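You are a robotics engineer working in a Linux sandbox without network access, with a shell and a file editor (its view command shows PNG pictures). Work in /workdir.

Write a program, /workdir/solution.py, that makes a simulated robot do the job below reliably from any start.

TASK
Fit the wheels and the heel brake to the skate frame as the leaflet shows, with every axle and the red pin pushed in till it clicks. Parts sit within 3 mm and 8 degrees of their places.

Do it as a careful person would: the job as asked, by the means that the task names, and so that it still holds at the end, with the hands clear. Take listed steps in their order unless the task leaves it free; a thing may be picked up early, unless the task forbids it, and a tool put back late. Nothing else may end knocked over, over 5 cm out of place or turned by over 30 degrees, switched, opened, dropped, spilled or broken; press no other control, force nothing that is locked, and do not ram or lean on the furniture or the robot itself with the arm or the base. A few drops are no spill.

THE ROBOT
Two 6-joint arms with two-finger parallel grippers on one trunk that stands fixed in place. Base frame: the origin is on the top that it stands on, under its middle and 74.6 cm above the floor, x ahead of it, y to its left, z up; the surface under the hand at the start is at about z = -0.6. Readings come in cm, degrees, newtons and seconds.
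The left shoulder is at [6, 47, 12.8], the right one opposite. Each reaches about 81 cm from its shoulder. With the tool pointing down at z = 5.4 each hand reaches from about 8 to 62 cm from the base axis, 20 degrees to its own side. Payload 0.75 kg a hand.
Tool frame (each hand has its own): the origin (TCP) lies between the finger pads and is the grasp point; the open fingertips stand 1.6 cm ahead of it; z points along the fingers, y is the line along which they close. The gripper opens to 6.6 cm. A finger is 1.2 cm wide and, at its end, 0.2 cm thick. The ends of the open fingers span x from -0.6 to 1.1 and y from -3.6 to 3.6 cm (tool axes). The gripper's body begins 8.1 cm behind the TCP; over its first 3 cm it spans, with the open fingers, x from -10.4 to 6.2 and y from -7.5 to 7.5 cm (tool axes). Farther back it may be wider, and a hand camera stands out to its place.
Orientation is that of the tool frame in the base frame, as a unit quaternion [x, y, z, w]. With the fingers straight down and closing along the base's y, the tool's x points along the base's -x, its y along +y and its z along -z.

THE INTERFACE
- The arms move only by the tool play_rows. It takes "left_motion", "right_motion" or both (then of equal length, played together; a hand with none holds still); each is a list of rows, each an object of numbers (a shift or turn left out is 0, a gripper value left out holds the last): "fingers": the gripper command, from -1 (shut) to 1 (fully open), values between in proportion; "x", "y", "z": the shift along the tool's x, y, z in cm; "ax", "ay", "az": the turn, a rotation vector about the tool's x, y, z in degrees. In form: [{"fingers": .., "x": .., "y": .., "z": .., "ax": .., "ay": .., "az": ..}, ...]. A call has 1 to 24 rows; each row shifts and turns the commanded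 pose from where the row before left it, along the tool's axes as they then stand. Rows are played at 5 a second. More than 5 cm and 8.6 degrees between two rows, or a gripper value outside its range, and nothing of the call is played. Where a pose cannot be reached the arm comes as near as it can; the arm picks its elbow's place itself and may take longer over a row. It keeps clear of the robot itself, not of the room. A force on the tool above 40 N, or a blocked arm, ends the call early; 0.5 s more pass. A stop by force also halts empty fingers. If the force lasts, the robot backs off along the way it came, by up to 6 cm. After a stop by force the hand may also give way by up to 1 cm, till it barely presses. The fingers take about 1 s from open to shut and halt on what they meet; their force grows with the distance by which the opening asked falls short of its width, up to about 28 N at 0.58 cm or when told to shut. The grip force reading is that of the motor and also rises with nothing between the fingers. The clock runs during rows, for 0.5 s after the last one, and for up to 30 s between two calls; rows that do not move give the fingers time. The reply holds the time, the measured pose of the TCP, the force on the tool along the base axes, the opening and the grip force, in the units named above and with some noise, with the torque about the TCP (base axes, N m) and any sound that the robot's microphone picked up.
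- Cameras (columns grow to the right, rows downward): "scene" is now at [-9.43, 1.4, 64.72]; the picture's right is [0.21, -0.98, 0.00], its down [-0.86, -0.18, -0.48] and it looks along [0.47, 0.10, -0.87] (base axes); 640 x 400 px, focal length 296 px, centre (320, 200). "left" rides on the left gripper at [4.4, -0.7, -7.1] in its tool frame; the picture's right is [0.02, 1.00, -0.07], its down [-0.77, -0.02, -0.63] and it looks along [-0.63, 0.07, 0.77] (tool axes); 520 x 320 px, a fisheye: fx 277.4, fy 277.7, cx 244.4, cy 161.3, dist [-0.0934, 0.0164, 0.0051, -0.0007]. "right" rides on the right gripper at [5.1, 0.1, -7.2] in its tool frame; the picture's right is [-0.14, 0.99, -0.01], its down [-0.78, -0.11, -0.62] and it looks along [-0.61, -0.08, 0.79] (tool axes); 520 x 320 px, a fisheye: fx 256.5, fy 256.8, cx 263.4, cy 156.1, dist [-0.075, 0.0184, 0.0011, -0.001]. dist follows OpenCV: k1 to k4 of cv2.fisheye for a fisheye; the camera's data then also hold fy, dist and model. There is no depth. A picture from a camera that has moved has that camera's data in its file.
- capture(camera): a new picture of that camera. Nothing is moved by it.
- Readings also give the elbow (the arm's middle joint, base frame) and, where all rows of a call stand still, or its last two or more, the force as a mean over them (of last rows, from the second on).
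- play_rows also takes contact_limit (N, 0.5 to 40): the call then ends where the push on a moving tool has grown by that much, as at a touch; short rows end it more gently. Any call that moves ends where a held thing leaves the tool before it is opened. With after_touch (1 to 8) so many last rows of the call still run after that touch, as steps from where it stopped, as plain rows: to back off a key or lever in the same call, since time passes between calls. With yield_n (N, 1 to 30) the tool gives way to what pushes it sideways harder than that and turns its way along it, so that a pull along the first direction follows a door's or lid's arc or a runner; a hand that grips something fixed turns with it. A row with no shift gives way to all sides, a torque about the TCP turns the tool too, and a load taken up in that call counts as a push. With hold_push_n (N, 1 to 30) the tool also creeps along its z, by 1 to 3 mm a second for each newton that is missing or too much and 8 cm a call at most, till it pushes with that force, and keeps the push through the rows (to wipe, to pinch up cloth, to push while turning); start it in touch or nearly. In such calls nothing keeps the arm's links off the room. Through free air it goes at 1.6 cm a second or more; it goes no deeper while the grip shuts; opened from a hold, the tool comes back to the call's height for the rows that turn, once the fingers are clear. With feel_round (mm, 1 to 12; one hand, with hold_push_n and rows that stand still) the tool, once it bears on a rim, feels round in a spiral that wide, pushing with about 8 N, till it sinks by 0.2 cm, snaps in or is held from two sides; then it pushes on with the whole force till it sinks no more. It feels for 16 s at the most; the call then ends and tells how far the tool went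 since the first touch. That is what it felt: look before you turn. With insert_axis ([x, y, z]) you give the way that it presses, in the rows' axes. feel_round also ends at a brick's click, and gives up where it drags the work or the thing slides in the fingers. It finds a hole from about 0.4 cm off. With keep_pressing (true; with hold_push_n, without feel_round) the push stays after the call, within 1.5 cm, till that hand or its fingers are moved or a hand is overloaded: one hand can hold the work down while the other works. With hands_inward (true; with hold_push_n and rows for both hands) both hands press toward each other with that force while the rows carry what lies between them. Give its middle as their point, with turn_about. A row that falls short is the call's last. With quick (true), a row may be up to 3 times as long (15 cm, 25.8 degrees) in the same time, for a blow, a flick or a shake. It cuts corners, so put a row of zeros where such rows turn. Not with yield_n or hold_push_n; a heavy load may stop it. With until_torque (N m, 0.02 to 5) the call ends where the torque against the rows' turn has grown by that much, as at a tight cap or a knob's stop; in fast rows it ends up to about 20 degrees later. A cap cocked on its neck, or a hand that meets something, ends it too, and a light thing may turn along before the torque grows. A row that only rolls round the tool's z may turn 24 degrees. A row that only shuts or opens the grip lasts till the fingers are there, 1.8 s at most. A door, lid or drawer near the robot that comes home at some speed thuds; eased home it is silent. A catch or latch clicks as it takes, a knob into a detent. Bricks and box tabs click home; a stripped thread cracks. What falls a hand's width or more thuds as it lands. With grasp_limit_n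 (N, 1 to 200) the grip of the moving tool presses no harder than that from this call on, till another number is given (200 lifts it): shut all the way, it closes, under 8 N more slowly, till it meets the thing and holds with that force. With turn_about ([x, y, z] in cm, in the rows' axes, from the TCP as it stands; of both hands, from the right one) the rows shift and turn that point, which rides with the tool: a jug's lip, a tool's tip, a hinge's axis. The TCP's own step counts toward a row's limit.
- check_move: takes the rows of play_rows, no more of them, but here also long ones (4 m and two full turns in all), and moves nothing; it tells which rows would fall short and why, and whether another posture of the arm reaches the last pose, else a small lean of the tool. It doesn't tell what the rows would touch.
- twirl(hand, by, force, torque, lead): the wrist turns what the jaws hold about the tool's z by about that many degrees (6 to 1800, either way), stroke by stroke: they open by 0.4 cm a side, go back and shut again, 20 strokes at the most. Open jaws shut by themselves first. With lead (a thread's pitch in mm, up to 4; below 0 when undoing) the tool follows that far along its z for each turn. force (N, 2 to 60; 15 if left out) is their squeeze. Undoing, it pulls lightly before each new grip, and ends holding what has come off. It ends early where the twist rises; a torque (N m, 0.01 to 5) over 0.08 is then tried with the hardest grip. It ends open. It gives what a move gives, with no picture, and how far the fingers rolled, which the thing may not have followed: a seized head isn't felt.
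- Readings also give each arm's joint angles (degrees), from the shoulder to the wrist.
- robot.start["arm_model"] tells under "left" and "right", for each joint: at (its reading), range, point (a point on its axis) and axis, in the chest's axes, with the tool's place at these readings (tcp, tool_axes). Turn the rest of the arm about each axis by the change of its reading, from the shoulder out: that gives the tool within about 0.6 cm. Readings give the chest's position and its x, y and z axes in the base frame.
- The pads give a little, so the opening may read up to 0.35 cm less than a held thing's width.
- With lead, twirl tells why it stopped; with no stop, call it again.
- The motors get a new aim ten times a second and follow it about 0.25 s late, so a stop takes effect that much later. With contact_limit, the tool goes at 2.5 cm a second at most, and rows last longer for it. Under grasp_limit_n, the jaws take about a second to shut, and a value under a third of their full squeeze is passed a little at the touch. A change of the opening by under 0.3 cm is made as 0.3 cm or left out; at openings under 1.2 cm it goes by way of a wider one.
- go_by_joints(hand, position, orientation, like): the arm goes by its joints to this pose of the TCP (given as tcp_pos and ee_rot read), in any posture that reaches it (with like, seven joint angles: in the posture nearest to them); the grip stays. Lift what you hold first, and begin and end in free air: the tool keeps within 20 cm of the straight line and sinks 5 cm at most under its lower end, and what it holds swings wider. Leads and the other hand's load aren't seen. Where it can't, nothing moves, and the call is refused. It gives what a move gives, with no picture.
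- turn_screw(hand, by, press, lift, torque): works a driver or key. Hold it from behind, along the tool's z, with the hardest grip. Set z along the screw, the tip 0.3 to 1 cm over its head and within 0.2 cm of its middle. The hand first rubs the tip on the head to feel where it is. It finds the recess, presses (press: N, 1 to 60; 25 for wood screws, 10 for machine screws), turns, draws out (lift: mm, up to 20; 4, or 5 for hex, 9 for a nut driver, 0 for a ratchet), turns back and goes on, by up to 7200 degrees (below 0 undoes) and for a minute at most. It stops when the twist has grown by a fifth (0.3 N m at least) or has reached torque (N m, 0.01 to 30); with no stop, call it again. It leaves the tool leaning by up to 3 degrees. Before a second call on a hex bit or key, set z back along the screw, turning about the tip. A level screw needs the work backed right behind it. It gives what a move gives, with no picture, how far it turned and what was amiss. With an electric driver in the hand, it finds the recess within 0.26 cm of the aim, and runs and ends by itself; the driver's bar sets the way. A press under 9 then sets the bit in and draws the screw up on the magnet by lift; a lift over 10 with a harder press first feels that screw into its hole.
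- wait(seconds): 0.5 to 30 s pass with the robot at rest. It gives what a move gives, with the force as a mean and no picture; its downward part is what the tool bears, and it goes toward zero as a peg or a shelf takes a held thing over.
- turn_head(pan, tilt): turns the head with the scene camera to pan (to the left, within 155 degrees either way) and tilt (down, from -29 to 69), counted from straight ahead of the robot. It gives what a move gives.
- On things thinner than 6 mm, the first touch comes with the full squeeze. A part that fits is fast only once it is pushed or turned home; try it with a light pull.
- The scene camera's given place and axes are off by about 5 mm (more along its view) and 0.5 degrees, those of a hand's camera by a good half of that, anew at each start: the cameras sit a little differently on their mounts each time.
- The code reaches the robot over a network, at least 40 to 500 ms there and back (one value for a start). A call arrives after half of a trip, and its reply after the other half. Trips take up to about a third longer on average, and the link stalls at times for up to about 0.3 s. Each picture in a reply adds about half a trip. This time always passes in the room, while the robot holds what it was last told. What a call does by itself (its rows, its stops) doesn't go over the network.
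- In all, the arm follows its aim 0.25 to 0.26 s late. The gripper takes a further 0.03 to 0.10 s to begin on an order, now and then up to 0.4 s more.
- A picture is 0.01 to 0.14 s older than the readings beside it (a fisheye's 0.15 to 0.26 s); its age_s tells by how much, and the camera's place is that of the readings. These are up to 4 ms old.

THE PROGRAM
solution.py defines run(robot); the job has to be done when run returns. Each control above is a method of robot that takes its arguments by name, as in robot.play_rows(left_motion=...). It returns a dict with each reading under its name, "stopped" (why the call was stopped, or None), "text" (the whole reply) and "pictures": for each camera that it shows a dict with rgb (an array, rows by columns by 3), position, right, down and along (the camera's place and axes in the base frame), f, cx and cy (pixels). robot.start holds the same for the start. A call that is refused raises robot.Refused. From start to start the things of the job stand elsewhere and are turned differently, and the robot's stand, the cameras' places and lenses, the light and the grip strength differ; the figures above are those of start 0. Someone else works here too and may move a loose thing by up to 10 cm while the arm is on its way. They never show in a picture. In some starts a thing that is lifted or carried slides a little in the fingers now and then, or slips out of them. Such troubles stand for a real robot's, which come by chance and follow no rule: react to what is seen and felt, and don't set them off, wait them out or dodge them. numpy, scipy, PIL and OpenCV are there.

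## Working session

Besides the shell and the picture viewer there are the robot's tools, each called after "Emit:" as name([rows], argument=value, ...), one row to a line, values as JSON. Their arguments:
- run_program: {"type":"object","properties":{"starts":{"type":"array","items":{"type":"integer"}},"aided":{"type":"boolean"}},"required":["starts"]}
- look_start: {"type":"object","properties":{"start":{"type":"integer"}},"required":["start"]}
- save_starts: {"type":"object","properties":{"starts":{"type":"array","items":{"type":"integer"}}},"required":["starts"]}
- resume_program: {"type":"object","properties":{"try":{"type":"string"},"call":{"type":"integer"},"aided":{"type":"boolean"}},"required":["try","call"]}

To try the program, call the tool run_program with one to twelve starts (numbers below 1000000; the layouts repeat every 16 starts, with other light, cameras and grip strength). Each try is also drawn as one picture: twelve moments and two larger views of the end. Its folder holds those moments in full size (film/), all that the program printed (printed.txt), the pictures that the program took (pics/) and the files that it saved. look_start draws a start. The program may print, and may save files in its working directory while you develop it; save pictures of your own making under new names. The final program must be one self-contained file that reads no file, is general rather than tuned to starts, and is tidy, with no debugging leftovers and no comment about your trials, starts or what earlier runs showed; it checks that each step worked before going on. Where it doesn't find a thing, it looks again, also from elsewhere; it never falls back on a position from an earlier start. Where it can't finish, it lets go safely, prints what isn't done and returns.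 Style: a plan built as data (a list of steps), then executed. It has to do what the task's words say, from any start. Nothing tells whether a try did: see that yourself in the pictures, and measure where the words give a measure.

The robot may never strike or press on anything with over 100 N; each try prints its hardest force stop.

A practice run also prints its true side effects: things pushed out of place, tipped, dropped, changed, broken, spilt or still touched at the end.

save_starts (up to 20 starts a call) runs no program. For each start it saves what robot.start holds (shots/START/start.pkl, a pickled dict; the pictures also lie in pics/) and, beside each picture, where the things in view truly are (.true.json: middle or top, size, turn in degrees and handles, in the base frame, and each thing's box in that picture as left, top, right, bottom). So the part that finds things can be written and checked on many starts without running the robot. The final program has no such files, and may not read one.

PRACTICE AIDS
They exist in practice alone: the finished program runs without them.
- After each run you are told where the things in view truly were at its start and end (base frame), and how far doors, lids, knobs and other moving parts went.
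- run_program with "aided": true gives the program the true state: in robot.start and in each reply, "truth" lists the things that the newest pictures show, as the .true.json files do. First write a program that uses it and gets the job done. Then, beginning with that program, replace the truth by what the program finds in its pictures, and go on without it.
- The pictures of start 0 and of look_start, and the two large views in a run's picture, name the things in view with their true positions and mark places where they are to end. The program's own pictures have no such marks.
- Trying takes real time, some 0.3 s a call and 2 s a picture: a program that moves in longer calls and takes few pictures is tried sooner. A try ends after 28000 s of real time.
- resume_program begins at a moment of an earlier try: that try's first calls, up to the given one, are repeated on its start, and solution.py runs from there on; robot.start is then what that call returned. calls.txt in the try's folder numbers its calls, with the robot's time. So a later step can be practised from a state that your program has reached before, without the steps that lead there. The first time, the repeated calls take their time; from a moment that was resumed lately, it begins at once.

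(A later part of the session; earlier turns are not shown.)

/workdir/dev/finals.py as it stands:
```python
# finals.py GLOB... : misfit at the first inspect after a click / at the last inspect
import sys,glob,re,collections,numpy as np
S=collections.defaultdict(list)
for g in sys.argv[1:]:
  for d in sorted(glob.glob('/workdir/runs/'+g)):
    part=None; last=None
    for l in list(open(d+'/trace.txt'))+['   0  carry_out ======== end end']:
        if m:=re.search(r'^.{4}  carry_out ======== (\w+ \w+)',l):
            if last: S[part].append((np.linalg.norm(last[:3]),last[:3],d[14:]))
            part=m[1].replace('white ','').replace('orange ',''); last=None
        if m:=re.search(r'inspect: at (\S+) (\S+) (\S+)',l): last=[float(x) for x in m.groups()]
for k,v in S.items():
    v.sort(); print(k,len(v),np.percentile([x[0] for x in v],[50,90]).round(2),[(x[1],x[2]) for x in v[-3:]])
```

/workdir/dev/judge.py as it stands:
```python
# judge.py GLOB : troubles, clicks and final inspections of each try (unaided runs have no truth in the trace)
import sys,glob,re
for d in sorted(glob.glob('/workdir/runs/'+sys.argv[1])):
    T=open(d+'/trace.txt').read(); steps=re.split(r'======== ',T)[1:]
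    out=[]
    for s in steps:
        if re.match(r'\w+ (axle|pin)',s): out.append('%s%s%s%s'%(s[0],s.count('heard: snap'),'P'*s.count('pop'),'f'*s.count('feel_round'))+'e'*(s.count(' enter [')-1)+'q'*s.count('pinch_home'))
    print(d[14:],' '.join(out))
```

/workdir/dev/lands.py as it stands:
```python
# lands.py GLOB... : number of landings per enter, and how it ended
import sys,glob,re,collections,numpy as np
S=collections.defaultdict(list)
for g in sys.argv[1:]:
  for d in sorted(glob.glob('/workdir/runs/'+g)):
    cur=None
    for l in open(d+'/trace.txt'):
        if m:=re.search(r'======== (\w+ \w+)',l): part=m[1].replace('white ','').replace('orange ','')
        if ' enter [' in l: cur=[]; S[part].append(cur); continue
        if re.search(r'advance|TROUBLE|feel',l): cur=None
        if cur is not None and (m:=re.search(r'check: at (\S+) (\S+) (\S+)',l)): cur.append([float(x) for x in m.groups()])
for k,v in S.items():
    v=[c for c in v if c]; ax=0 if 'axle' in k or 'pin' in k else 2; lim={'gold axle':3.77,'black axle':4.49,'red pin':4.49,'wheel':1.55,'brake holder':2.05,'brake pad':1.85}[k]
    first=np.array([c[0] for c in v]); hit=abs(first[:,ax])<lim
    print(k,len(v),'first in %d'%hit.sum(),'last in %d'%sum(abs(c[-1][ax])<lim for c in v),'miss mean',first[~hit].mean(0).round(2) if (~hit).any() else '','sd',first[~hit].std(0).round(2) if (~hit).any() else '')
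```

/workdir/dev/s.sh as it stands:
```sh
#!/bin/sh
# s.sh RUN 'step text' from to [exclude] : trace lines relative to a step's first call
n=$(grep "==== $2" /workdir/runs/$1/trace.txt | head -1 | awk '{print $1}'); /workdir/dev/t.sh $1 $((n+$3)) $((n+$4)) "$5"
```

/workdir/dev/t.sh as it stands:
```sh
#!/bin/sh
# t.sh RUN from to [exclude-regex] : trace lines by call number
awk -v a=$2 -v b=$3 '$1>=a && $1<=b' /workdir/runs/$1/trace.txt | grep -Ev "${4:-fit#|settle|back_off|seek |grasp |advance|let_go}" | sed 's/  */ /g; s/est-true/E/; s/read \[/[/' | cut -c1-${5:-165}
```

Emit:
run_program(starts=[408,409,410,411,412,413,414,415,416,417,418,419])

```text
start 408: the program ran to its end; ended at 928 s after 515 calls; force stops 0; side effects: none; picture: runs/045_start408/film.png
truly, at the start (base frame, cm): white wheel middle [41.4, 31.6, 3.2], turned 79.0 degrees; orange wheel middle [34.7, 32.7, 3.5], turned 79.0 degrees; orange wheel middle [43.0, 40.6, 3.5], turned 79.0 degrees; white wheel middle [36.4, 41.9, 3.2], turned 79.0 degrees; brake holder middle [35.3, -29.9, 0.9], turned -106.0 degrees; brake pad middle [55.0, -27.1, 1.0], turned -101.0 degrees; gold axle middle [10.6, -15.2, 1.1], turned -78.0 degrees; gold axle middle [11.5, -19.1, 1.1], turned -78.0 degrees; gold axle middle [12.4, -23.0, 1.1], turned -78.0 degrees; black axle middle [13.6, -26.8, 1.1], turned -78.0 degrees; red pin middle [14.4, -30.7, 1.0], turned -78.0 degrees; skate leaflet middle [61.0, 3.2, 12.3], turned -104.0 degrees; axle rest middle [12.1, -23.0, 0.1], turned -78.0 degrees; wheel rack middle [38.9, 36.8, 0.4], turned -101.0 degrees
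truly, at the end (base frame, cm): white wheel middle [32.2, -8.2, 5.6], turned 87.0 degrees; orange wheel middle [32.6, -0.4, 5.6], turned 87.0 degrees; orange wheel middle [33.1, 7.4, 5.6], turned -93.0 degrees; white wheel middle [33.5, 15.2, 5.6], turned -93.0 degrees; brake holder middle [32.0, -12.0, 5.5], turned -92.0 degrees; brake pad middle [32.0, -14.7, 7.1], turned -93.0 degrees; gold axle middle [32.8, 15.2, 5.7], turned -93.0 degrees; gold axle middle [32.3, 7.5, 5.7], turned -93.0 degrees; gold axle middle [31.9, -0.3, 5.7], turned -93.0 degrees; black axle middle [31.5, -8.1, 5.7], turned -93.0 degrees; red pin middle [31.2, -14.7, 6.3], turned -92.0 degrees; wheel rack middle [38.5, 36.8, 0.4], turned -101.0 degrees; axle rest middle [12.2, -23.7, 0.1], turned -78.0 degrees
Done: white wheel into place 4
Done: orange wheel into place 3
Done: orange wheel into place 2
Done: white wheel into place 1
Done: gold axle through wheel 1
Done: gold axle through wheel 2
Done: gold axle through wheel 3
Done: brake holder onto the heel
Done: black axle through the holder and wheel 4
Done: brake pad into the holder
Done: red pin through the holder and the pad

start 409: the program ran to its end; ended at 964 s after 519 calls; force stops 0; side effects: none; picture: runs/045_start409/film.png
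truly, at the start (base frame, cm): white wheel middle [35.8, 23.8, 3.8], turned 89.0 degrees; orange wheel middle [29.0, 23.8, 4.0], turned 89.0 degrees; orange wheel middle [36.0, 33.1, 4.0], turned -91.0 degrees; white wheel middle [29.2, 33.1, 3.8], turned 89.0 degrees; brake holder middle [55.7, -23.1, 1.4], turned -37.0 degrees; brake pad middle [55.2, -37.4, 1.5], turned -89.0 degrees; gold axle middle [19.0, -23.0, 1.6], turned -49.0 degrees; gold axle middle [21.6, -26.0, 1.6], turned -49.0 degrees; gold axle middle [24.2, -29.1, 1.6], turned -49.0 degrees; black axle middle [27.1, -31.9, 1.6], turned -49.0 degrees; red pin middle [29.7, -34.9, 1.5], turned -49.0 degrees; axle rest middle [24.0, -29.2, 0.6], turned -49.0 degrees; wheel rack middle [32.5, 28.5, 0.9], turned -91.0 degrees; skate leaflet middle [61.9, 7.4, 12.8], turned -77.0 degrees
truly, at the end (base frame, cm): white wheel middle [38.8, -14.6, 6.2], turned -83.0 degrees; orange wheel middle [37.8, -6.8, 6.2], turned 97.0 degrees; orange wheel middle [36.9, 0.9, 6.2], turned -83.0 degrees; white wheel middle [36.0, 8.6, 6.2], turned 97.0 degrees; brake holder middle [39.2, -18.4, 6.0], turned -83.0 degrees; brake pad middle [39.6, -21.1, 7.7], turned -83.0 degrees; gold axle middle [35.2, 8.5, 6.2], turned -83.0 degrees; gold axle middle [36.2, 0.8, 6.2], turned -83.0 degrees; gold axle middle [37.1, -7.0, 6.2], turned -83.0 degrees; black axle middle [38.0, -14.7, 6.2], turned -83.0 degrees; red pin middle [38.9, -21.2, 6.9], turned -83.0 degrees; axle rest middle [24.0, -29.3, 0.6], turned -49.0 degrees; wheel rack middle [32.1, 28.5, 0.9], turned -91.0 degrees
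Done: white wheel into place 4
Done: orange wheel into place 3
Done: orange wheel into place 2
Done: white wheel into place 1
Done: gold axle through wheel 1
Done: gold axle through wheel 2
Done: gold axle through wheel 3
brake holder onto the heel: the brake holder is not where it was; trying again
Done: brake holder onto the heel
Done: black axle through the holder and wheel 4
Done: brake pad into the holder
Done: red pin through the holder and the pad

start 410: the program ran to its end; ended at 877 s after 491 calls; force stops 0; side effects: none; picture: runs/045_start410/film.png
truly, at the start (base frame, cm): white wheel middle [32.9, 31.2, 3.4], turned 115.0 degrees; orange wheel middle [26.8, 28.3, 3.6], turned 115.0 degrees; orange wheel middle [29.1, 39.5, 3.6], turned 115.0 degrees; white wheel middle [22.9, 36.8, 3.4], turned 115.0 degrees; brake holder middle [39.0, -24.6, 1.0], turned -60.0 degrees; brake pad middle [52.1, -29.2, 1.1], turned -92.0 degrees; gold axle middle [23.5, -22.6, 1.2], turned -85.0 degrees; gold axle middle [23.8, -26.5, 1.2], turned -85.0 degrees; gold axle middle [24.2, -30.5, 1.2], turned -85.0 degrees; black axle middle [24.8, -34.5, 1.2], turned -85.0 degrees; red pin middle [25.2, -38.5, 1.1], turned -85.0 degrees; axle rest middle [23.9, -30.6, 0.2], turned -85.0 degrees; skate leaflet middle [62.9, 3.1, 12.4], turned -65.0 degrees; wheel rack middle [27.9, 34.0, 0.5], turned -65.0 degrees
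truly, at the end (base frame, cm): white wheel middle [29.0, 12.6, 5.8], turned 100.0 degrees; orange wheel middle [31.8, -2.7, 5.8], turned 100.0 degrees; orange wheel middle [30.4, 4.9, 5.8], turned 100.0 degrees; white wheel middle [33.3, -10.4, 5.8], turned 101.0 degrees; brake holder middle [34.0, -14.2, 5.6], turned -79.0 degrees; brake pad middle [34.5, -16.9, 7.3], turned -79.0 degrees; gold axle middle [28.3, 12.5, 5.8], turned -79.0 degrees; gold axle middle [29.7, 4.8, 5.8], turned -79.0 degrees; gold axle middle [31.1, -2.9, 5.8], turned -79.0 degrees; black axle middle [32.5, -10.6, 5.8], turned -79.0 degrees; red pin middle [33.8, -17.0, 6.5], turned -78.0 degrees; axle rest middle [23.9, -31.2, 0.2], turned -85.0 degrees; wheel rack middle [27.7, 33.9, 0.5], turned -65.0 degrees
Done: white wheel into place 4
Done: orange wheel into place 3
Done: orange wheel into place 2
Done: white wheel into place 1
Done: gold axle through wheel 1
Done: gold axle through wheel 2
Done: gold axle through wheel 3
Done: brake holder onto the heel
Done: black axle through the holder and wheel 4
Done: brake pad into the holder
Done: red pin through the holder and the pad

start 411: the program ran to its end; ended at 1185 s after 601 calls; force stops 0; side effects: none; picture: runs/045_start411/film.png
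truly, at the start (base frame, cm): white wheel middle [27.4, 44.0, 3.2], turned 101.0 degrees; orange wheel middle [20.7, 42.6, 3.4], turned 101.0 degrees; orange wheel middle [25.6, 53.0, 3.4], turned 101.0 degrees; white wheel middle [18.9, 51.7, 3.2], turned 101.0 degrees; brake holder middle [37.8, -21.2, 0.9], turned -113.0 degrees; brake pad middle [61.2, -12.5, 0.9], turned -109.0 degrees; gold axle middle [16.3, -3.0, 1.0], turned -47.0 degrees; gold axle middle [19.0, -5.9, 1.0], turned -47.0 degrees; gold axle middle [21.7, -8.9, 1.0], turned -47.0 degrees; black axle middle [24.7, -11.5, 1.0], turned -47.0 degrees; red pin middle [27.5, -14.4, 0.9], turned -47.0 degrees; axle rest middle [21.6, -9.0, 0.1], turned -47.0 degrees; skate leaflet middle [52.1, 12.9, 12.3], turned -91.0 degrees; wheel rack middle [23.1, 47.9, 0.3], turned -79.0 degrees
truly, at the end (base frame, cm): white wheel middle [33.8, 4.3, 5.6], turned 94.0 degrees; orange wheel middle [33.2, 12.0, 5.6], turned 94.0 degrees; orange wheel middle [32.7, 19.8, 5.6], turned 94.0 degrees; white wheel middle [32.1, 27.6, 5.6], turned 94.0 degrees; brake holder middle [34.1, 0.4, 5.4], turned -85.0 degrees; brake pad middle [34.3, -2.3, 7.1], turned -85.0 degrees; gold axle middle [31.3, 27.5, 5.6], turned -86.0 degrees; gold axle middle [31.9, 19.8, 5.6], turned -86.0 degrees; gold axle middle [32.5, 12.0, 5.6], turned -86.0 degrees; black axle middle [33.1, 4.2, 5.6], turned -86.0 degrees; red pin middle [33.6, -2.4, 6.3], turned -85.0 degrees; wheel rack middle [24.5, 48.4, 0.3], turned -78.0 degrees
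Done: white wheel into place 4
Done: orange wheel into place 3
orange wheel into place 2: stopped in row 23 (left hand): the held thing left the tool; the commanded pose is now the measured one; trying again
Done: orange wheel into place 2
white wheel into place 1: stopped in row 11 (left hand): the held thing left the tool; the commanded pose is now the measured one; trying again
Done: white wheel into place 1
Done: gold axle through wheel 1
Done: gold axle through wheel 2
Done: gold axle through wheel 3
Done: brake holder onto the heel
Done: black axle through the holder and wheel 4
Done: brake pad into the holder
Done: red pin through the holder and the pad

start 412: the program ran to its end; ended at 1094 s after 571 calls; force stops 0; side effects: none; picture: runs/045_start412/film.png
truly, at the start (base frame, cm): white wheel middle [31.1, 27.8, 3.4], turned -46.0 degrees; orange wheel middle [26.3, 23.0, 3.6], turned -46.0 degrees; orange wheel middle [24.7, 34.3, 3.6], turned -46.0 degrees; white wheel middle [19.8, 29.6, 3.4], turned -46.0 degrees; brake holder middle [33.0, -30.6, 1.1], turned -108.0 degrees; brake pad middle [47.3, -25.2, 1.1], turned -43.0 degrees; gold axle middle [17.4, -25.7, 1.2], turned -73.0 degrees; gold axle middle [18.6, -29.5, 1.2], turned -73.0 degrees; gold axle middle [19.8, -33.3, 1.2], turned -73.0 degrees; black axle middle [21.3, -37.0, 1.2], turned -73.0 degrees; red pin middle [22.5, -40.9, 1.1], turned -73.0 degrees; axle rest middle [19.6, -33.4, 0.3], turned -73.0 degrees; wheel rack middle [25.6, 28.5, 0.5], turned -46.0 degrees; skate leaflet middle [62.1, -2.5, 12.5], turned -88.0 degrees
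truly, at the end (base frame, cm): white wheel middle [34.5, 9.8, 5.8], turned -82.0 degrees; orange wheel middle [36.7, -5.6, 5.8], turned -82.0 degrees; orange wheel middle [35.6, 2.1, 5.8], turned -82.0 degrees; white wheel middle [37.8, -13.3, 5.8], turned -82.0 degrees; brake holder middle [38.3, -17.2, 5.7], turned -81.0 degrees; brake pad middle [38.7, -19.8, 7.3], turned -81.0 degrees; gold axle middle [33.7, 9.7, 5.8], turned -82.0 degrees; gold axle middle [34.8, 2.0, 5.8], turned -82.0 degrees; gold axle middle [35.9, -5.7, 5.8], turned -82.0 degrees; black axle middle [37.0, -13.4, 5.8], turned -82.0 degrees; red pin middle [38.0, -19.9, 6.5], turned -81.0 degrees; axle rest middle [19.6, -33.7, 0.3], turned -73.0 degrees; wheel rack middle [25.4, 28.8, 0.5], turned -45.0 degrees
Done: white wheel into place 4
Done: orange wheel into place 3
Done: orange wheel into place 2
Done: white wheel into place 1
Done: gold axle through wheel 1
Done: gold axle through wheel 2
Done: gold axle through wheel 3
Done: brake holder onto the heel
Done: black axle through the holder and wheel 4
Done: brake pad into the holder
Done: red pin through the holder and the pad

start 413: the program ran to its end; ended at 962 s after 493 calls; force stops 0; side effects: none; picture: runs/045_start413/film.png
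truly, at the start (base frame, cm): white wheel middle [29.6, 25.3, 3.2], turned 71.0 degrees; orange wheel middle [23.1, 27.4, 3.4], turned 71.0 degrees; orange wheel middle [32.6, 33.9, 3.4], turned 71.0 degrees; white wheel middle [26.2, 36.2, 3.2], turned 71.0 degrees; brake holder middle [39.5, -20.9, 0.9], turned -90.0 degrees; brake pad middle [46.8, -27.5, 0.9], turned -104.0 degrees; gold axle middle [22.0, -10.3, 1.0], turned -69.0 degrees; gold axle middle [23.4, -14.0, 1.0], turned -69.0 degrees; gold axle middle [26.6, -21.4, 1.0], turned -69.0 degrees; black axle middle [24.8, -17.8, 1.0], turned -69.0 degrees; red pin middle [28.0, -25.1, 0.9], turned -69.0 degrees; axle rest middle [24.6, -17.9, 0.1], turned -69.0 degrees; wheel rack middle [27.9, 30.8, 0.3], turned -109.0 degrees; skate leaflet middle [55.1, -0.9, 12.3], turned -95.0 degrees
truly, at the end (base frame, cm): white wheel middle [35.9, -2.3, 5.6], turned 85.0 degrees; orange wheel middle [36.5, 5.5, 5.6], turned 86.0 degrees; orange wheel middle [37.1, 13.3, 5.6], turned 86.0 degrees; white wheel middle [37.7, 21.1, 5.6], turned 86.0 degrees; brake holder middle [35.6, -6.1, 5.5], turned -94.0 degrees; brake pad middle [35.5, -8.8, 7.1], turned 86.0 degrees; gold axle middle [37.0, 21.1, 5.6], turned -94.0 degrees; gold axle middle [36.4, 13.3, 5.6], turned -94.0 degrees; gold axle middle [35.8, 5.6, 5.6], turned -94.0 degrees; black axle middle [35.2, -2.2, 5.6], turned -94.0 degrees; red pin middle [34.8, -8.8, 6.3], turned -93.0 degrees; wheel rack middle [27.6, 30.9, 0.3], turned -109.0 degrees; axle rest middle [24.7, -18.2, 0.1], turned -70.0 degrees
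Done: white wheel into place 4
Done: orange wheel into place 3
Done: orange wheel into place 2
Done: white wheel into place 1
Done: gold axle through wheel 1
Done: gold axle through wheel 2
Done: gold axle through wheel 3
Done: brake holder onto the heel
Done: black axle through the holder and wheel 4
Done: brake pad into the holder
Done: red pin through the holder and the pad

start 414: the program ran to its end; ended at 1037 s after 519 calls; force stops 0; side effects: none; picture: runs/045_start414/film.png
truly, at the start (base frame, cm): white wheel middle [42.4, 39.9, 4.1], turned 120.0 degrees; orange wheel middle [36.5, 36.4, 4.3], turned 120.0 degrees; orange wheel middle [37.7, 47.9, 4.3], turned -59.0 degrees; white wheel middle [31.9, 44.4, 4.1], turned 120.0 degrees; brake holder middle [32.5, -15.5, 1.8], turned -105.0 degrees; brake pad middle [25.8, -26.9, 1.8], turned -134.0 degrees; gold axle middle [10.2, -14.4, 1.9], turned -112.0 degrees; gold axle middle [8.7, -18.1, 1.9], turned -112.0 degrees; gold axle middle [7.2, -21.9, 1.9], turned -112.0 degrees; black axle middle [6.0, -25.7, 1.9], turned -112.0 degrees; red pin middle [4.5, -29.4, 1.8], turned -112.0 degrees; skate leaflet middle [57.3, -10.5, 13.2], turned -88.0 degrees; wheel rack middle [37.1, 42.2, 1.2], turned -60.0 degrees; axle rest middle [7.0, -21.8, 1.0], turned -112.0 degrees
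truly, at the end (base frame, cm): white wheel middle [27.1, -3.2, 6.5], turned 80.0 degrees; orange wheel middle [28.4, 4.6, 6.5], turned 80.0 degrees; orange wheel middle [29.7, 12.2, 6.5], turned -100.0 degrees; white wheel middle [31.1, 19.9, 6.5], turned 81.0 degrees; brake holder middle [26.4, -7.0, 6.4], turned -99.0 degrees; brake pad middle [26.0, -9.7, 8.0], turned -99.0 degrees; gold axle middle [30.3, 20.0, 6.5], turned -100.0 degrees; gold axle middle [29.0, 12.3, 6.5], turned -100.0 degrees; gold axle middle [27.7, 4.7, 6.5], turned -100.0 degrees; black axle middle [26.3, -3.0, 6.5], turned -100.0 degrees; red pin middle [25.3, -9.5, 7.2], turned -99.0 degrees; wheel rack middle [36.9, 42.1, 1.2], turned -60.0 degrees; axle rest middle [6.9, -22.3, 1.0], turned -112.0 degrees
Done: white wheel into place 4
Done: orange wheel into place 3
Done: orange wheel into place 2
Done: white wheel into place 1
Done: gold axle through wheel 1
Done: gold axle through wheel 2
Done: gold axle through wheel 3
Done: brake holder onto the heel
Done: black axle through the holder and wheel 4
Done: brake pad into the holder
Done: red pin through the holder and the pad

start 415: the program ran to its end; ended at 1060 s after 516 calls; force stops 0; side effects: none; picture: runs/045_start415/film.png
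truly, at the start (base frame, cm): white wheel middle [51.2, 27.7, 3.5], turned 74.0 degrees; orange wheel middle [44.6, 29.5, 3.8], turned 74.0 degrees; orange wheel middle [53.7, 36.5, 3.8], turned 74.0 degrees; white wheel middle [47.2, 38.4, 3.5], turned 74.0 degrees; brake holder middle [26.9, -16.9, 1.2], turned -123.0 degrees; brake pad middle [35.4, -29.5, 1.3], turned -54.0 degrees; gold axle middle [5.0, -10.4, 1.4], turned -62.0 degrees; gold axle middle [11.0, -20.9, 1.4], turned -62.0 degrees; gold axle middle [8.8, -17.5, 1.4], turned -62.0 degrees; black axle middle [6.9, -14.0, 1.4], turned -63.0 degrees; red pin middle [12.9, -24.4, 1.3], turned -62.0 degrees; axle rest middle [8.6, -17.6, 0.4], turned -62.0 degrees; wheel rack middle [49.2, 33.1, 0.7], turned -106.0 degrees; skate leaflet middle [64.2, -2.7, 12.6], turned -103.0 degrees
truly, at the end (base frame, cm): white wheel middle [31.8, 0.8, 6.0], turned 80.0 degrees; orange wheel middle [33.2, 8.4, 6.0], turned 80.0 degrees; orange wheel middle [34.6, 16.1, 6.0], turned -100.0 degrees; white wheel middle [36.0, 23.8, 6.0], turned -100.0 degrees; brake holder middle [31.0, -3.0, 5.8], turned -100.0 degrees; brake pad middle [30.5, -5.7, 7.5], turned -100.0 degrees; gold axle middle [32.4, 8.6, 6.0], turned -101.0 degrees; gold axle middle [35.3, 23.9, 6.0], turned -101.0 degrees; gold axle middle [33.9, 16.2, 6.0], turned -101.0 degrees; black axle middle [31.0, 0.9, 6.0], turned -101.0 degrees; red pin middle [29.9, -5.6, 6.6], turned -99.0 degrees; wheel rack middle [48.8, 33.2, 0.7], turned -105.0 degrees; axle rest middle [8.7, -17.9, 0.4], turned -62.0 degrees
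Done: white wheel into place 4
Done: orange wheel into place 3
Done: orange wheel into place 2
Done: white wheel into place 1
Done: gold axle through wheel 1
Done: gold axle through wheel 2
Done: gold axle through wheel 3
Done: brake holder onto the heel
Done: black axle through the holder and wheel 4
Done: brake pad into the holder
Done: red pin through the holder and the pad

start 416: the program ran to its end; ended at 900 s after 488 calls; force stops 0; side effects: none; picture: runs/045_start416/film.png
truly, at the start (base frame, cm): white wheel middle [38.5, 29.1, 3.6], turned 81.0 degrees; orange wheel middle [31.8, 30.2, 3.8], turned 81.0 degrees; orange wheel middle [40.0, 38.3, 3.8], turned -100.0 degrees; white wheel middle [33.3, 39.3, 3.6], turned 81.0 degrees; brake holder middle [31.6, -16.8, 1.2], turned -91.0 degrees; brake pad middle [42.0, -26.9, 1.3], turned -109.0 degrees; gold axle middle [22.4, -7.1, 1.4], turned -90.0 degrees; gold axle middle [22.4, -11.1, 1.4], turned -90.0 degrees; gold axle middle [22.4, -15.1, 1.4], turned -90.0 degrees; black axle middle [22.8, -19.1, 1.4], turned -90.0 degrees; red pin middle [22.8, -23.1, 1.3], turned -90.0 degrees; axle rest middle [22.2, -15.1, 0.4], turned -90.0 degrees; wheel rack middle [35.9, 34.3, 0.7], turned -99.0 degrees; skate leaflet middle [61.5, 5.3, 12.7], turned -75.0 degrees
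truly, at the end (base frame, cm): white wheel middle [29.5, -2.1, 6.0], turned 100.0 degrees; orange wheel middle [28.2, 5.6, 6.0], turned 100.0 degrees; orange wheel middle [26.9, 13.3, 6.0], turned -81.0 degrees; white wheel middle [25.6, 21.1, 6.0], turned 100.0 degrees; brake holder middle [30.1, -5.8, 5.8], turned -80.0 degrees; brake pad middle [30.6, -8.5, 7.5], turned -80.0 degrees; gold axle middle [24.9, 20.9, 6.0], turned -81.0 degrees; gold axle middle [26.2, 13.2, 6.0], turned -81.0 degrees; gold axle middle [27.5, 5.5, 6.0], turned -81.0 degrees; black axle middle [28.7, -2.2, 6.0], turned -81.0 degrees; red pin middle [29.9, -8.6, 6.7], turned -79.0 degrees; wheel rack middle [35.5, 34.6, 0.7], turned -97.0 degrees; axle rest middle [22.1, -15.4, 0.4], turned -90.0 degrees
Done: white wheel into place 4
Done: orange wheel into place 3
orange wheel into place 2: stopped in row 8 (left hand): the held thing left the tool; the commanded pose is now the measured one; trying again
Done: orange wheel into place 2
white wheel into place 1: stopped in row 6 (left hand): the held thing left the tool; the commanded pose is now the measured one; trying again
Done: white wheel into place 1
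Done: gold axle through wheel 1
Done: gold axle through wheel 2
Done: gold axle through wheel 3
Done: brake holder onto the heel
Done: black axle through the holder and wheel 4
Done: brake pad into the holder
Done: red pin through the holder and the pad

start 417: the program ran to its end; ended at 1290 s after 613 calls; force stops 0; side effects: none; picture: runs/045_start417/film.png
truly, at the start (base frame, cm): white wheel middle [34.8, 31.4, 3.3], turned 58.0 degrees; orange wheel middle [29.0, 35.0, 3.6], turned 58.0 degrees; orange wheel middle [39.7, 39.2, 3.6], turned -122.0 degrees; white wheel middle [33.9, 42.8, 3.3], turned 58.0 degrees; brake holder middle [36.0, -21.9, 1.0], turned -100.0 degrees; brake pad middle [47.1, -17.1, 1.1], turned -69.0 degrees; gold axle middle [24.4, -21.0, 1.2], turned -118.0 degrees; gold axle middle [22.5, -24.6, 1.2], turned -118.0 degrees; gold axle middle [20.6, -28.1, 1.2], turned -118.0 degrees; black axle middle [19.0, -31.8, 1.2], turned -118.0 degrees; red pin middle [17.2, -35.3, 1.1], turned -118.0 degrees; skate leaflet middle [60.2, 7.9, 12.4], turned -81.0 degrees; axle rest middle [20.4, -28.0, 0.2], turned -118.0 degrees; wheel rack middle [34.4, 37.1, 0.5], turned -122.0 degrees
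truly, at the end (base frame, cm): white wheel middle [37.7, 19.7, 5.8], turned -99.0 degrees; orange wheel middle [36.5, 12.0, 5.8], turned -98.0 degrees; orange wheel middle [35.4, 4.3, 5.8], turned 81.0 degrees; white wheel middle [34.2, -3.4, 5.8], turned -98.0 degrees; brake holder middle [33.6, -7.3, 5.6], turned -98.0 degrees; brake pad middle [33.2, -9.9, 7.3], turned -98.0 degrees; gold axle middle [37.0, 19.8, 5.8], turned -99.0 degrees; gold axle middle [35.8, 12.1, 5.8], turned -99.0 degrees; gold axle middle [34.6, 4.4, 5.8], turned -99.0 degrees; black axle middle [33.4, -3.3, 5.8], turned -99.0 degrees; red pin middle [32.5, -9.8, 6.4], turned -97.0 degrees; wheel rack middle [34.0, 37.3, 0.5], turned -122.0 degrees; axle rest middle [20.2, -28.4, 0.2], turned -118.0 degrees
Done: white wheel into place 4
Done: orange wheel into place 3
Done: orange wheel into place 2
Done: white wheel into place 1
Done: gold axle through wheel 1
Done: gold axle through wheel 2
Done: gold axle through wheel 3
Done: brake holder onto the heel
Done: black axle through the holder and wheel 4
brake pad into the holder: the brake pad is not where it was; trying again
Done: brake pad into the holder
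red pin through the holder and the pad: the red pin doesn't go in; trying again
Done: red pin through the holder and the pad

start 418: the program ran to its end; ended at 917 s after 499 calls; force stops 0; side effects: none; picture: runs/045_start418/film.png
truly, at the start (base frame, cm): white wheel middle [47.8, 18.5, 3.7], turned 58.0 degrees; orange wheel middle [42.2, 22.2, 3.9], turned -122.0 degrees; orange wheel middle [52.7, 26.2, 3.9], turned 58.0 degrees; white wheel middle [47.0, 29.9, 3.7], turned 58.0 degrees; brake holder middle [29.2, -24.9, 1.4], turned -138.0 degrees; brake pad middle [27.5, -36.7, 1.4], turned -106.0 degrees; gold axle middle [12.6, -7.9, 1.5], turned -108.0 degrees; gold axle middle [11.4, -11.7, 1.5], turned -108.0 degrees; gold axle middle [10.1, -15.5, 1.5], turned -108.0 degrees; black axle middle [9.2, -19.4, 1.5], turned -108.0 degrees; red pin middle [8.0, -23.2, 1.4], turned -108.0 degrees; skate leaflet middle [51.8, -11.7, 12.8], turned -114.0 degrees; axle rest middle [9.9, -15.4, 0.6], turned -108.0 degrees; wheel rack middle [47.4, 24.2, 0.8], turned -122.0 degrees
truly, at the end (base frame, cm): white wheel middle [34.1, 13.5, 6.1], turned 77.0 degrees; orange wheel middle [32.4, 5.9, 6.1], turned -103.0 degrees; orange wheel middle [30.6, -1.7, 6.1], turned -103.0 degrees; white wheel middle [28.9, -9.3, 6.1], turned -102.0 degrees; brake holder middle [28.0, -13.0, 6.0], turned -102.0 degrees; brake pad middle [27.5, -15.7, 7.6], turned -102.0 degrees; gold axle middle [33.4, 13.7, 6.1], turned -103.0 degrees; gold axle middle [29.9, -1.5, 6.1], turned -103.0 degrees; gold axle middle [31.6, 6.1, 6.1], turned -103.0 degrees; black axle middle [28.2, -9.1, 6.1], turned -103.0 degrees; red pin middle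 [26.7, -15.5, 6.8], turned -101.0 degrees; axle rest middle [9.8, -16.0, 0.6], turned -108.0 degrees; wheel rack middle [47.1, 24.4, 0.8], turned -123.0 degrees
Done: white wheel into place 4
Done: orange wheel into place 3
Done: orange wheel into place 2
Done: white wheel into place 1
Done: gold axle through wheel 1
Done: gold axle through wheel 2
Done: gold axle through wheel 3
Done: brake holder onto the heel
Done: black axle through the holder and wheel 4
Done: brake pad into the holder
Done: red pin through the holder and the pad

start 419: the program ran to its end; ended at 925 s after 516 calls; force stops 0; side effects: none; picture: runs/045_start419/film.png
truly, at the start (base frame, cm): white wheel middle [26.7, 52.8, 4.2], turned 119.0 degrees; orange wheel middle [20.8, 49.4, 4.4], turned 119.0 degrees; orange wheel middle [22.3, 60.8, 4.4], turned 119.0 degrees; white wheel middle [16.3, 57.6, 4.2], turned 119.0 degrees; brake holder middle [35.8, -9.1, 1.8], turned -78.0 degrees; brake pad middle [46.9, -2.2, 1.9], turned -63.0 degrees; gold axle middle [19.8, -20.2, 2.0], turned -96.0 degrees; gold axle middle [20.6, -8.3, 2.0], turned -96.0 degrees; gold axle middle [19.8, -16.2, 2.0], turned -96.0 degrees; black axle middle [20.2, -12.2, 2.0], turned -96.0 degrees; red pin middle [19.4, -24.2, 1.9], turned -96.0 degrees; skate leaflet middle [44.1, 23.7, 13.3], turned -85.0 degrees; wheel rack middle [21.5, 55.2, 1.3], turned -61.0 degrees; axle rest middle [19.6, -16.2, 1.0], turned -96.0 degrees
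truly, at the end (base frame, cm): white wheel middle [30.2, 9.8, 6.6], turned 102.0 degrees; orange wheel middle [27.0, 25.1, 6.6], turned 102.0 degrees; orange wheel middle [28.6, 17.5, 6.6], turned -78.0 degrees; white wheel middle [25.4, 32.7, 6.6], turned -78.0 degrees; brake holder middle [31.0, 6.1, 6.4], turned -78.0 degrees; brake pad middle [31.6, 3.4, 8.1], turned -78.0 degrees; gold axle middle [27.9, 17.3, 6.6], turned -78.0 degrees; gold axle middle [24.7, 32.6, 6.6], turned -78.0 degrees; gold axle middle [26.3, 25.0, 6.6], turned -78.0 degrees; black axle middle [29.5, 9.7, 6.6], turned -78.0 degrees; red pin middle [30.9, 3.3, 7.3], turned -77.0 degrees; wheel rack middle [21.4, 55.1, 1.3], turned -62.0 degrees; skate leaflet middle [44.1, 23.7, 13.3], turned -85.0 degrees; axle rest middle [19.6, -16.9, 1.0], turned -96.0 degrees
Done: white wheel into place 4
Done: orange wheel into place 3
Done: orange wheel into place 2
Done: white wheel into place 1
Done: gold axle through wheel 1
Done: gold axle through wheel 2
Done: gold axle through wheel 3
brake holder onto the heel: the brake holder is not where it was; trying again
Done: brake holder onto the heel
Done: black axle through the holder and wheel 4
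Done: brake pad into the holder
Done: red pin through the holder and the pad
```

```bash
cd /workdir; python dev/judge.py '045*'; python dev/lands.py '045*'; python dev/finals.py '045*'; grep -c pop runs/045*/trace.txt | grep -v ':0'; dev/s.sh 045_start417 'red pin' -8 110 'fit#|agreed|settle|sightings' | cut -c1-150
```

```text
045_start408 g1f g1 g1 b1q r1
045_start409 g1 g1 g1 b1 r1
045_start410 g1 g1 g1 b1 r1
045_start411 g1 g1 g1 b1 r1
045_start412 g1f g1 g1ffffeee b1 r1
045_start413 g1 g1 g1 b1 r1
045_start414 g1 g1 g1 b1 r1
045_start415 g1 g1 g1 b1f r1
045_start416 g1 g1 g1 b1 r1
045_start417 g1fe g1 g1 b1 r1ffffffeee
045_start418 g1 g1 g1 b1 r1
045_start419 g1 g1 g1 b1 r1
wheel 47 first in 45 last in 46 miss mean [ 0.01 -0.12  1.7 ] sd [0.04 0.02 0.1 ]
gold axle 40 first in 23 last in 27 miss mean [-3.89  0.08 -0.05] sd [0.11 0.08 0.13]
brake holder 12 first in 11 last in 12 miss mean [0.24 0.15 2.18] sd [0. 0. 0.]
black axle 12 first in 11 last in 12 miss mean [-4.66  0.21  0.04] sd [0. 0. 0.]
brake pad 12 first in 11 last in 11 miss mean [-0.03  0.03  1.97] sd [0. 0. 0.]
red pin 15 first in 11 last in 12 miss mean [-4.71  0.02 -0.04] sd [0.13 0.06 0.07]
wheel 47 [0.07 0.1 ] [([0.0, 0.1, 0.02], '045_start415'), ([0.05, 0.06, 0.09], '045_start419'), ([-0.01, 0.04, 0.14], '045_start411')]
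gold axle 36 [0.04 0.06] [([0.04, -0.05, -0.01], '045_start410'), ([0.03, -0.06, -0.01], '045_start416'), ([-0.15, 0.02, 0.04], '045_start413')]
brake holder 12 [0.12 0.14] [([-0.02, 0.09, -0.1], '045_start410'), ([-0.05, 0.08, -0.1], '045_start411'), ([-0.04, 0.1, -0.16], '045_start413')]
black axle 12 [0.05 0.2 ] [([-0.17, 0.02, 0.1], '045_start419'), ([-0.18, 0.01, 0.09], '045_start409'), ([-0.21, -0.03, 0.07], '045_start410')]
brake pad 12 [0.09 0.16] [([0.04, -0.05, 0.14], '045_start418'), ([0.01, -0.09, 0.13], '045_start414'), ([-0.07, 0.02, 0.2], '045_start417')]
red pin 12 [0.1  0.23] [([-0.12, -0.04, -0.12], '045_start414'), ([-0.19, -0.04, -0.13], '045_start416'), ([-0.24, -0.06, 0.14], '045_start411')]
 493 slide: miss 0.03 0.03 0.11 force 0 [0.59, 1.18, 2.23]
 494 check: at -0.04 0.04 1.63 -0.19 0.16 -0.20 | hand 0.02 0.06 0.10 0.01 0.20 -0.03 gap 3.37 
 494 advance [1.5]
 494 advance [0.15]
 495 slide: miss -0.01 0.07 0.12 force 0 [0.31, 1.26, 2.38]
 496 check: at -0.01 0.10 0.29 0.05 -0.01 -0.15 | hand 0.01 0.06 0.10 0.02 0.14 0.02 gap 3.37 
 496 let_go []
 498 slide: miss -0.09 -0.08 -0.02 force 0 [0.85, 0.98, -3.25]
 500 inspect: at -0.07 0.02 0.20 0.14 -0.02 -0.08 
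 500 carry_out ======== red pin through the holder and the pad t=1036 cpu=107
 500 choose: cost 19 right [ 15.6 -34.5 0.9] tilt pick 10 place 0 width 1.3 to [30.8 -9.4 6.4] up [0. 0. 1.]
 500 grasp []
 502 travel: right q [ 61 -11 130 0 70 89] at [ 14.2 -32.1 8.6]
 503 locate: red pin 15.65 -34.63 0.85 
 505 locate: red pin 15.62 -34.66 0.81 
 507 locate: red pin 15.64 -34.69 0.83 
 510 set_gap: 0.00 -> 1.27 (28 N)
 511 slide: miss -0.16 -0.30 -0.28 force 0 [-0.65, 0.36, -4.45]
 512 check: at -11.45 -27.72 -1.62 -10.24 1.93 -19.95 | hand 0.09 -0.02 0.00 -0.02 0.18 0.08 gap 1.27 
 515 travel: right q [66 29 85 -1 67 75] at [23.2 -8.4 7.6]
 516 check: at -6.87 -0.18 -0.08 -0.43 0.02 0.50 | hand 0.08 -0.01 0.01 -0.02 0.36 -0.26 gap 1.26 
 519 check: at -5.27 -0.04 -0.08 -0.10 3.32 -1.29 | hand 0.08 -0.02 0.02 -0.01 3.65 1.20 gap 1.26 
 519 enter []
 522 slide: miss -0.62 0.06 -0.09 force 0 [-5.51, -6.09, 0.14]
 523 check: at -4.75 0.07 -0.09 -0.21 -0.32 0.63 | hand 0.08 -0.01 0.01 -0.01 3.48 1.17 gap 1.26 
 523 advance [4.14]
 524 slide: miss -0.58 -0.00 -0.07 force 0 [-6.05, -6.81, -0.14]
 525 check: at -4.74 0.03 -0.10 -0.38 -0.17 0.65 | hand 0.08 -0.01 0.01 -0.01 3.38 1.14 gap 1.26 
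 526 slide: miss -0.57 0.08 -0.08 force 2 [-7.12, -5.72, 0.87]
 527 check: at -4.76 0.12 -0.11 -0.14 -0.17 0.52 | hand 0.09 -0.01 0.00 -0.01 3.32 1.19 gap 1.26 
 527 feel_round [0.12]
 530 slide: miss -0.52 -0.06 -0.06 force 2 [-7.32, -6.7, 0.54]
 531 check: at -4.68 -0.03 0.01 0.16 -6.63 0.76 | hand 0.06 -0.02 0.05 -0.13 -3.33 0.71 gap 1.26 
 531 enter []
 533 slide: miss -0.63 0.04 0.00 force 0 [-6.63, -6.71, -0.12]
 534 check: at -4.76 0.05 0.05 -0.11 0.49 -0.09 | hand 0.06 -0.02 0.06 -0.14 -3.44 0.99 gap 1.26 
 535 slide: miss -0.53 0.11 0.07 force 3 [-8.22, -3.54, 1.22]
 536 check: at -4.73 0.12 0.02 0.18 0.32 -0.26 | hand 0.07 -0.02 0.06 -0.15 -3.67 1.40 gap 1.26 
 536 feel_round [0.22]
 539 slide: miss -0.58 0.02 0.06 force 2 [-7.48, -5.55, 1.38]
 540 check: at -4.73 0.07 0.02 0.17 0.40 0.50 | hand 0.08 -0.02 0.06 -0.15 -3.73 1.26 gap 1.26 
 540 feel_round [0.32]
 543 slide: miss -0.56 0.03 0.03 force 2 [-5.98, -3.32, 1.09]
 544 check: at -4.72 0.09 0.02 0.16 0.46 0.40 | hand 0.08 -0.02 0.06 -0.14 -3.89 1.12 gap 1.26 
 544 feel_round [0.45]
 547 slide: miss 0.38 -0.05 0.03 force 3 [-4.05, -4.13, 0.54]
 548 check: at -3.84 -0.03 0.52 0.13 -15.96 -0.43 | hand 0.14 -0.01 -0.04 0.26 -19.76 0.70 gap 1.26 
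 548 TROUBLE the red pin doesn't go in
 548 back_off []
 550 slide: miss -0.00 0.01 0.06 force 0 [-4.87, -6.47, -0.83]
 550 travel: right q [57 34 79 19 76 58] at [23.8 -8.3 7.6]
 551 check: at -6.80 0.06 0.09 0.20 0.38 -0.18 | hand 0.13 -0.00 -0.02 0.23 -19.55 0.93 gap 1.26 
 553 check: at -5.28 -0.01 0.10 0.24 0.05 0.24 | hand 0.13 -0.01 -0.03 0.27 -19.65 0.67 gap 1.26 
 553 enter []
 555 slide: miss 0.08 -0.05 -0.05 force 0 [-4.8, -5.77, -0.74]
 556 check: at -4.08 -0.08 -0.04 -0.01 0.04 -0.04 | hand 0.13 -0.01 -0.03 0.26 -19.60 0.69 gap 1.26 
 556 advance [4.14]
 556 advance [3.2399999999999998]
 557 slide: miss -0.05 -0.04 0.00 force 0 [-5.45, -6.5, -0.2]
 558 check: at -3.32 0.01 0.17 -0.23 -5.32 -0.05 | hand 0.14 -0.00 -0.06 0.56 -24.93 0.77 gap 1.26 
 558 enter []
 560 slide: miss -0.69 -0.00 -0.02 force 0 [-8.3, -6.97, 0.44]
 561 check: at -4.84 0.04 0.01 -0.37 0.53 1.18 | hand 0.17 0.00 -0.08 0.72 -24.99 0.11 gap 1.26 
 562 slide: miss -1.58 0.10 0.03 force 2 [-12.06, -5.63, 2.16]
 563 check: at -4.84 0.13 0.04 -0.36 1.04 1.42 | hand 0.19 0.00 -0.10 0.71 -24.96 0.10 gap 1.26 
 563 feel_round [0.12]
 566 slide: miss -1.58 0.19 0.06 force 2 [-13.66, -8.25, 1.43]
 567 check: at -4.84 0.19 0.06 -0.40 1.13 0.87 | hand 0.21 0.00 -0.11 0.61 -25.05 0.53 gap 1.27 
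 568 slide: miss -1.57 0.24 0.06 force 3 [-14.11, -5.41, 2.94]
 569 check: at -4.84 0.24 0.01 -0.50 1.23 0.59 | hand 0.22 0.00 -0.12 0.46 -25.15 1.17 gap 1.27 
 569 feel_round [0.22]
 572 slide: miss 0.14 -0.15 0.04 force 2 [-6.89, -6.57, 0.81]
 573 check: at -3.07 -0.11 0.11 -0.12 0.46 0.02 | hand 0.23 0.01 -0.11 0.56 -25.15 0.94 gap 1.26 
 574 slide: miss -0.42 -0.03 0.06 force 0 [-7.48, -6.98, 2.21]
 575 slide: miss -0.40 -0.02 0.09 force 3 [-10.9, -8.63, 1.36]
 576 slide: miss -0.15 0.01 0.14 force 5 [-0.17, 6.98, -0.55]
 577 slide: miss 0.34 -0.01 0.11 force 8 [-12.14, -5.89, 0.65]
 578 slide: miss -0.21 -0.00 0.12 force 8 [-13.23, -5.19, 1.84]
 579 slide: miss -0.18 -0.00 0.13 force 10 [-16.86, -6.47, 1.49]
 580 slide: miss -0.00 0.04 0.03 force 0 [0.14, 0.94, -0.4]
 580 push: left 2.08 strength 15
 581 check: at -2.13 0.06 0.18 0.24 0.92 -0.67 | hand 0.25 0.01 -0.12 0.56 -25.18 0.92 gap 1.26 
 581 let_go []
 583 slide: miss -0.11 -0.03 0.08 force 0 [-0.36, 0.2, -3.56]
 584 slide: miss -0.03 -0.04 -0.05 force 0 [-6.15, -7.33, -1.29]
 585 slide: miss -0.04 -0.04 -0.00 force 0 [-6.56, -6.39, -1.47]
 587 inspect: at -2.14 0.09 0.01 -0.01 -0.53 -0.80 
 587 press_home []
 588 travel: right q [ 77 29 90 -34 63 102] at [24.6 -8.4 7.6]
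 590 set_gap: 0.00 -> 0.00 (20 N)
 592 slide: miss -0.07 -0.04 -0.09 force 0 [-2.61, -6.57, -0.14]
 593 slide: miss -0.48 0.09 0.02 force 0 [-2.56, 0.38, -4.11]
 594 slide: miss -0.46 0.07 -0.09 force 3 [-5.85, -5.39, 0.31]
 595 slide: miss -0.22 -0.01 0.09 force 5 [-5.3, 3.88, -2.83]
 596 slide: miss -0.23 -0.07 -0.07 force 8 [-8.6, 2.46, 2.66]
 597 slide: miss -0.26 -0.11 -0.14 force 10 [-13.01, -4.49, -0.1]
 598 slide: miss -0.21 -0.08 -0.11 force 13 [-14.88, -2.28, 1.07]
 599 slide: miss -0.19 -0.07 -0.11 force 15 [-18.65, -4.23, -0.08]
 600 slide: miss -0.24 -0.05 -0.11 force 15 [-18.26, -2.42, 0.66]
 601 surge: +2 [-19.4, -4.65, -0.2]
 602 slide: miss -0.25 -0.04 -0.06 force 15 [-14.71, 10.29, -0.8]
 603 surge: +5 [-16.73, 7.98, -1.54]
 604 slide: miss -0.25 -0.06 -0.23 force 15 [-19.34, -5.27, 0.1]
 605 surge: +7 [-16.42, -3.71, -0.27]
 606 slide: miss -0.03 -0.35 -0.09 force 15 [-15.54, 5.84, -1.75]
 607 !! heard: snap
 607 surge: +7 [-14.33, 4.61, -1.62]
 608 slide: miss -0.09 -0.09 -0.10 force 0 [-0.46, 2.89, -0.85]
 608 push: left 0.01 strength 15
 609 slide: miss 0.13 -0.22 -0.08 force 0 [0.49, -1.55, 1.59]
 610 slide: miss 0.05 -0.16 0.05 force 0 [0.42, -0.16, -4.19]
```

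```bash
cd /workdir && dev/t.sh 045_start417 516 540 agreed | grep 'genexpr' | cut -c1-60; dev/s.sh 045_start412 'gold axle through wheel 3' 10 75 'fit#|agreed|settle|sightings' | cut -c1-110 | head -60
```

```text
 516 fit#399 <genexpr> share 0.82 seen 100 mix 0.6 
 516 fit#400 <genexpr> share 0.83 seen 105 mix 0.2 
 519 fit#403 <genexpr> share 0.76 seen 89 mix 1.0 
 519 fit#404 <genexpr> share 0.80 seen 88 mix 0.6 
 523 fit#407 <genexpr> share 0.79 seen 86 mix 0.3 
 523 fit#408 <genexpr> share 0.78 seen 84 mix 0.1 
 525 fit#411 <genexpr> share 0.79 seen 85 mix 0.1 
 525 fit#412 <genexpr> share 0.81 seen 91 mix 0.2 
 527 fit#415 <genexpr> share 0.80 seen 86 mix 0.1 
 527 fit#416 <genexpr> share 0.82 seen 95 mix 0.2 
 531 fit#419 <genexpr> share 0.77 seen 85 mix 0.3 
 531 fit#420 <genexpr> share 0.83 seen 98 mix 0.7 
 534 fit#423 <genexpr> share 0.79 seen 93 mix 0.4 
 534 fit#424 <genexpr> share 0.79 seen 95 mix 0.2 
 536 fit#427 <genexpr> share 0.79 seen 92 mix 0.7 
 536 fit#428 <genexpr> share 0.79 seen 90 mix 0.2 
 540 fit#431 <genexpr> share 0.81 seen 94 mix 0.2 
 540 fit#432 <genexpr> share 0.83 seen 97 mix 0.1 
 287 set_gap: 0.00 -> 1.44 (33 N)
 288 slide: miss -0.11 0.03 -0.11 force 0 [-0.57, -0.2, -4.23]
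 289 check: at -19.92 -25.33 -0.57 0.15 0.29 8.17 | hand -0.05 -0.01 0.03 -0.01 -0.36 0.65 gap 1.44 
 290 travel: right q [62 35 76 0 69 53] at [27.5 -6.9 7.2]
 291 check: at -6.34 -0.13 -0.08 -0.39 0.09 0.40 | hand -0.04 -0.01 0.02 -0.01 -0.41 0.58 gap 1.44 
 293 check: at -4.61 0.04 0.05 0.10 0.23 0.53 | hand -0.04 -0.01 0.03 -0.01 -0.34 0.43 gap 1.44 
 293 enter []
 294 slide: miss -0.01 0.01 -0.04 force 0 [-5.01, -7.9, -0.65]
 295 check: at -3.42 0.03 -0.22 -0.16 7.45 0.27 | hand -0.06 -0.01 0.03 0.11 7.03 0.58 gap 1.44 
 295 advance [3.42]
 295 enter []
 298 slide: miss -0.58 0.07 0.07 force 0 [-6.62, -8.82, -0.51]
 299 check: at -4.02 0.08 0.04 0.19 0.01 0.30 | hand -0.06 -0.01 0.04 0.11 6.95 0.59 gap 1.44 
 300 slide: miss -0.58 0.13 0.06 force 0 [-8.2, -9.07, 0.08]
 301 check: at -4.02 0.12 0.03 -0.19 0.27 0.32 | hand -0.06 -0.01 0.04 0.11 6.89 0.55 gap 1.44 
 302 slide: miss -0.59 0.12 0.03 force 2 [-9.85, -10.31, -0.06]
 303 check: at -4.03 0.11 0.01 -0.30 0.16 0.50 | hand -0.06 -0.01 0.04 0.12 6.70 0.62 gap 1.44 
 303 feel_round [0.12]
 306 slide: miss -0.50 -0.00 0.10 force 2 [-8.44, -7.81, 0.74]
 307 check: at -3.98 -0.00 0.20 0.05 -7.76 0.00 | hand -0.03 -0.00 0.07 0.10 -1.36 0.60 gap 1.44 
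 307 enter []
 310 slide: miss -0.62 0.20 -0.11 force 0 [-8.4, -9.5, 0.06]
 311 check: at -4.05 0.18 -0.16 -0.07 0.13 0.59 | hand -0.03 0.00 0.08 0.10 -1.59 0.52 gap 1.44 
 314 slide: miss -0.62 0.11 -0.13 force 0 [-8.48, -10.26, -0.3]
 315 check: at -4.05 -0.02 -0.07 -0.44 0.44 0.09 | hand -0.03 -0.00 0.07 0.10 -1.76 0.50 gap 1.44 
 316 slide: miss -0.59 0.06 -0.11 force 3 [-11.36, -8.83, 1.33]
 317 check: at -4.05 0.04 -0.17 -0.48 0.66 0.10 | hand -0.01 -0.01 0.08 0.10 -2.00 0.63 gap 1.44 
 317 feel_round [0.22]
 320 slide: miss -0.57 0.05 -0.17 force 2 [-11.01, -11.0, -0.05]
 321 check: at -4.02 0.05 -0.21 -0.46 1.01 0.36 | hand -0.03 -0.01 0.09 0.10 -1.89 0.47 gap 1.44 
 321 feel_round [0.32]
 324 slide: miss 0.15 -0.11 0.08 force 2 [-5.61, -8.05, -0.02]
 325 check: at -3.40 -0.12 0.51 0.04 -19.36 -0.04 | hand -0.00 -0.00 0.06 0.16 -20.96 0.45 gap 1.44 
 325 enter []
 333 slide: miss -0.65 0.23 -0.00 force 0 [-11.03, -11.49, -0.23]
 334 check: at -4.09 0.21 0.14 -0.17 -5.03 1.09 | hand 0.02 -0.01 -0.01 0.07 -26.58 0.00 gap 1.44 
 338 slide: miss -0.11 0.05 0.06 force 0 [-7.47, -8.3, 0.02]
 339 check: at -3.54 -0.03 -0.02 0.28 0.07 -0.12 | hand 0.03 -0.01 -0.01 0.09 -26.61 -0.07 gap 1.44 
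 339 feel_round [0.45]
 342 slide: miss 0.17 -0.01 0.00 force 3 [2.05, 6.19, -2.59]
 343 check: at -3.27 -0.02 -0.00 0.33 -0.06 -0.52 | hand 0.02 -0.01 -0.01 0.10 -26.65 -0.13 gap 1.44 
 343 advance [2.52]
 344 slide: miss -0.04 -0.03 0.02 force 0 [-8.58, -9.25, -1.05]
 345 check: at -2.56 -0.04 -0.01 0.01 0.05 -0.07 | hand 0.02 -0.01 -0.01 0.12 -26.66 -0.19 gap 1.44 
 346 slide: miss -0.03 0.06 -0.03 force 0 [-4.59, -4.81, 1.29]
 347 slide: miss -0.31 0.07 0.07 force 0 [-10.41, -11.16, 0.64]
 348 slide: miss -0.50 0.07 0.10 force 2 [-14.2, -11.28, 2.26]
 349 slide: miss -0.22 0.08 0.10 force 5 [-1.05, 7.53, -0.18]
 350 slide: miss -0.25 0.08 0.11 force 7 [-5.65, 4.39, -0.85]
 351 slide: miss -0.25 0.08 0.12 force 10 [-5.13, 7.28, -1.0]
```

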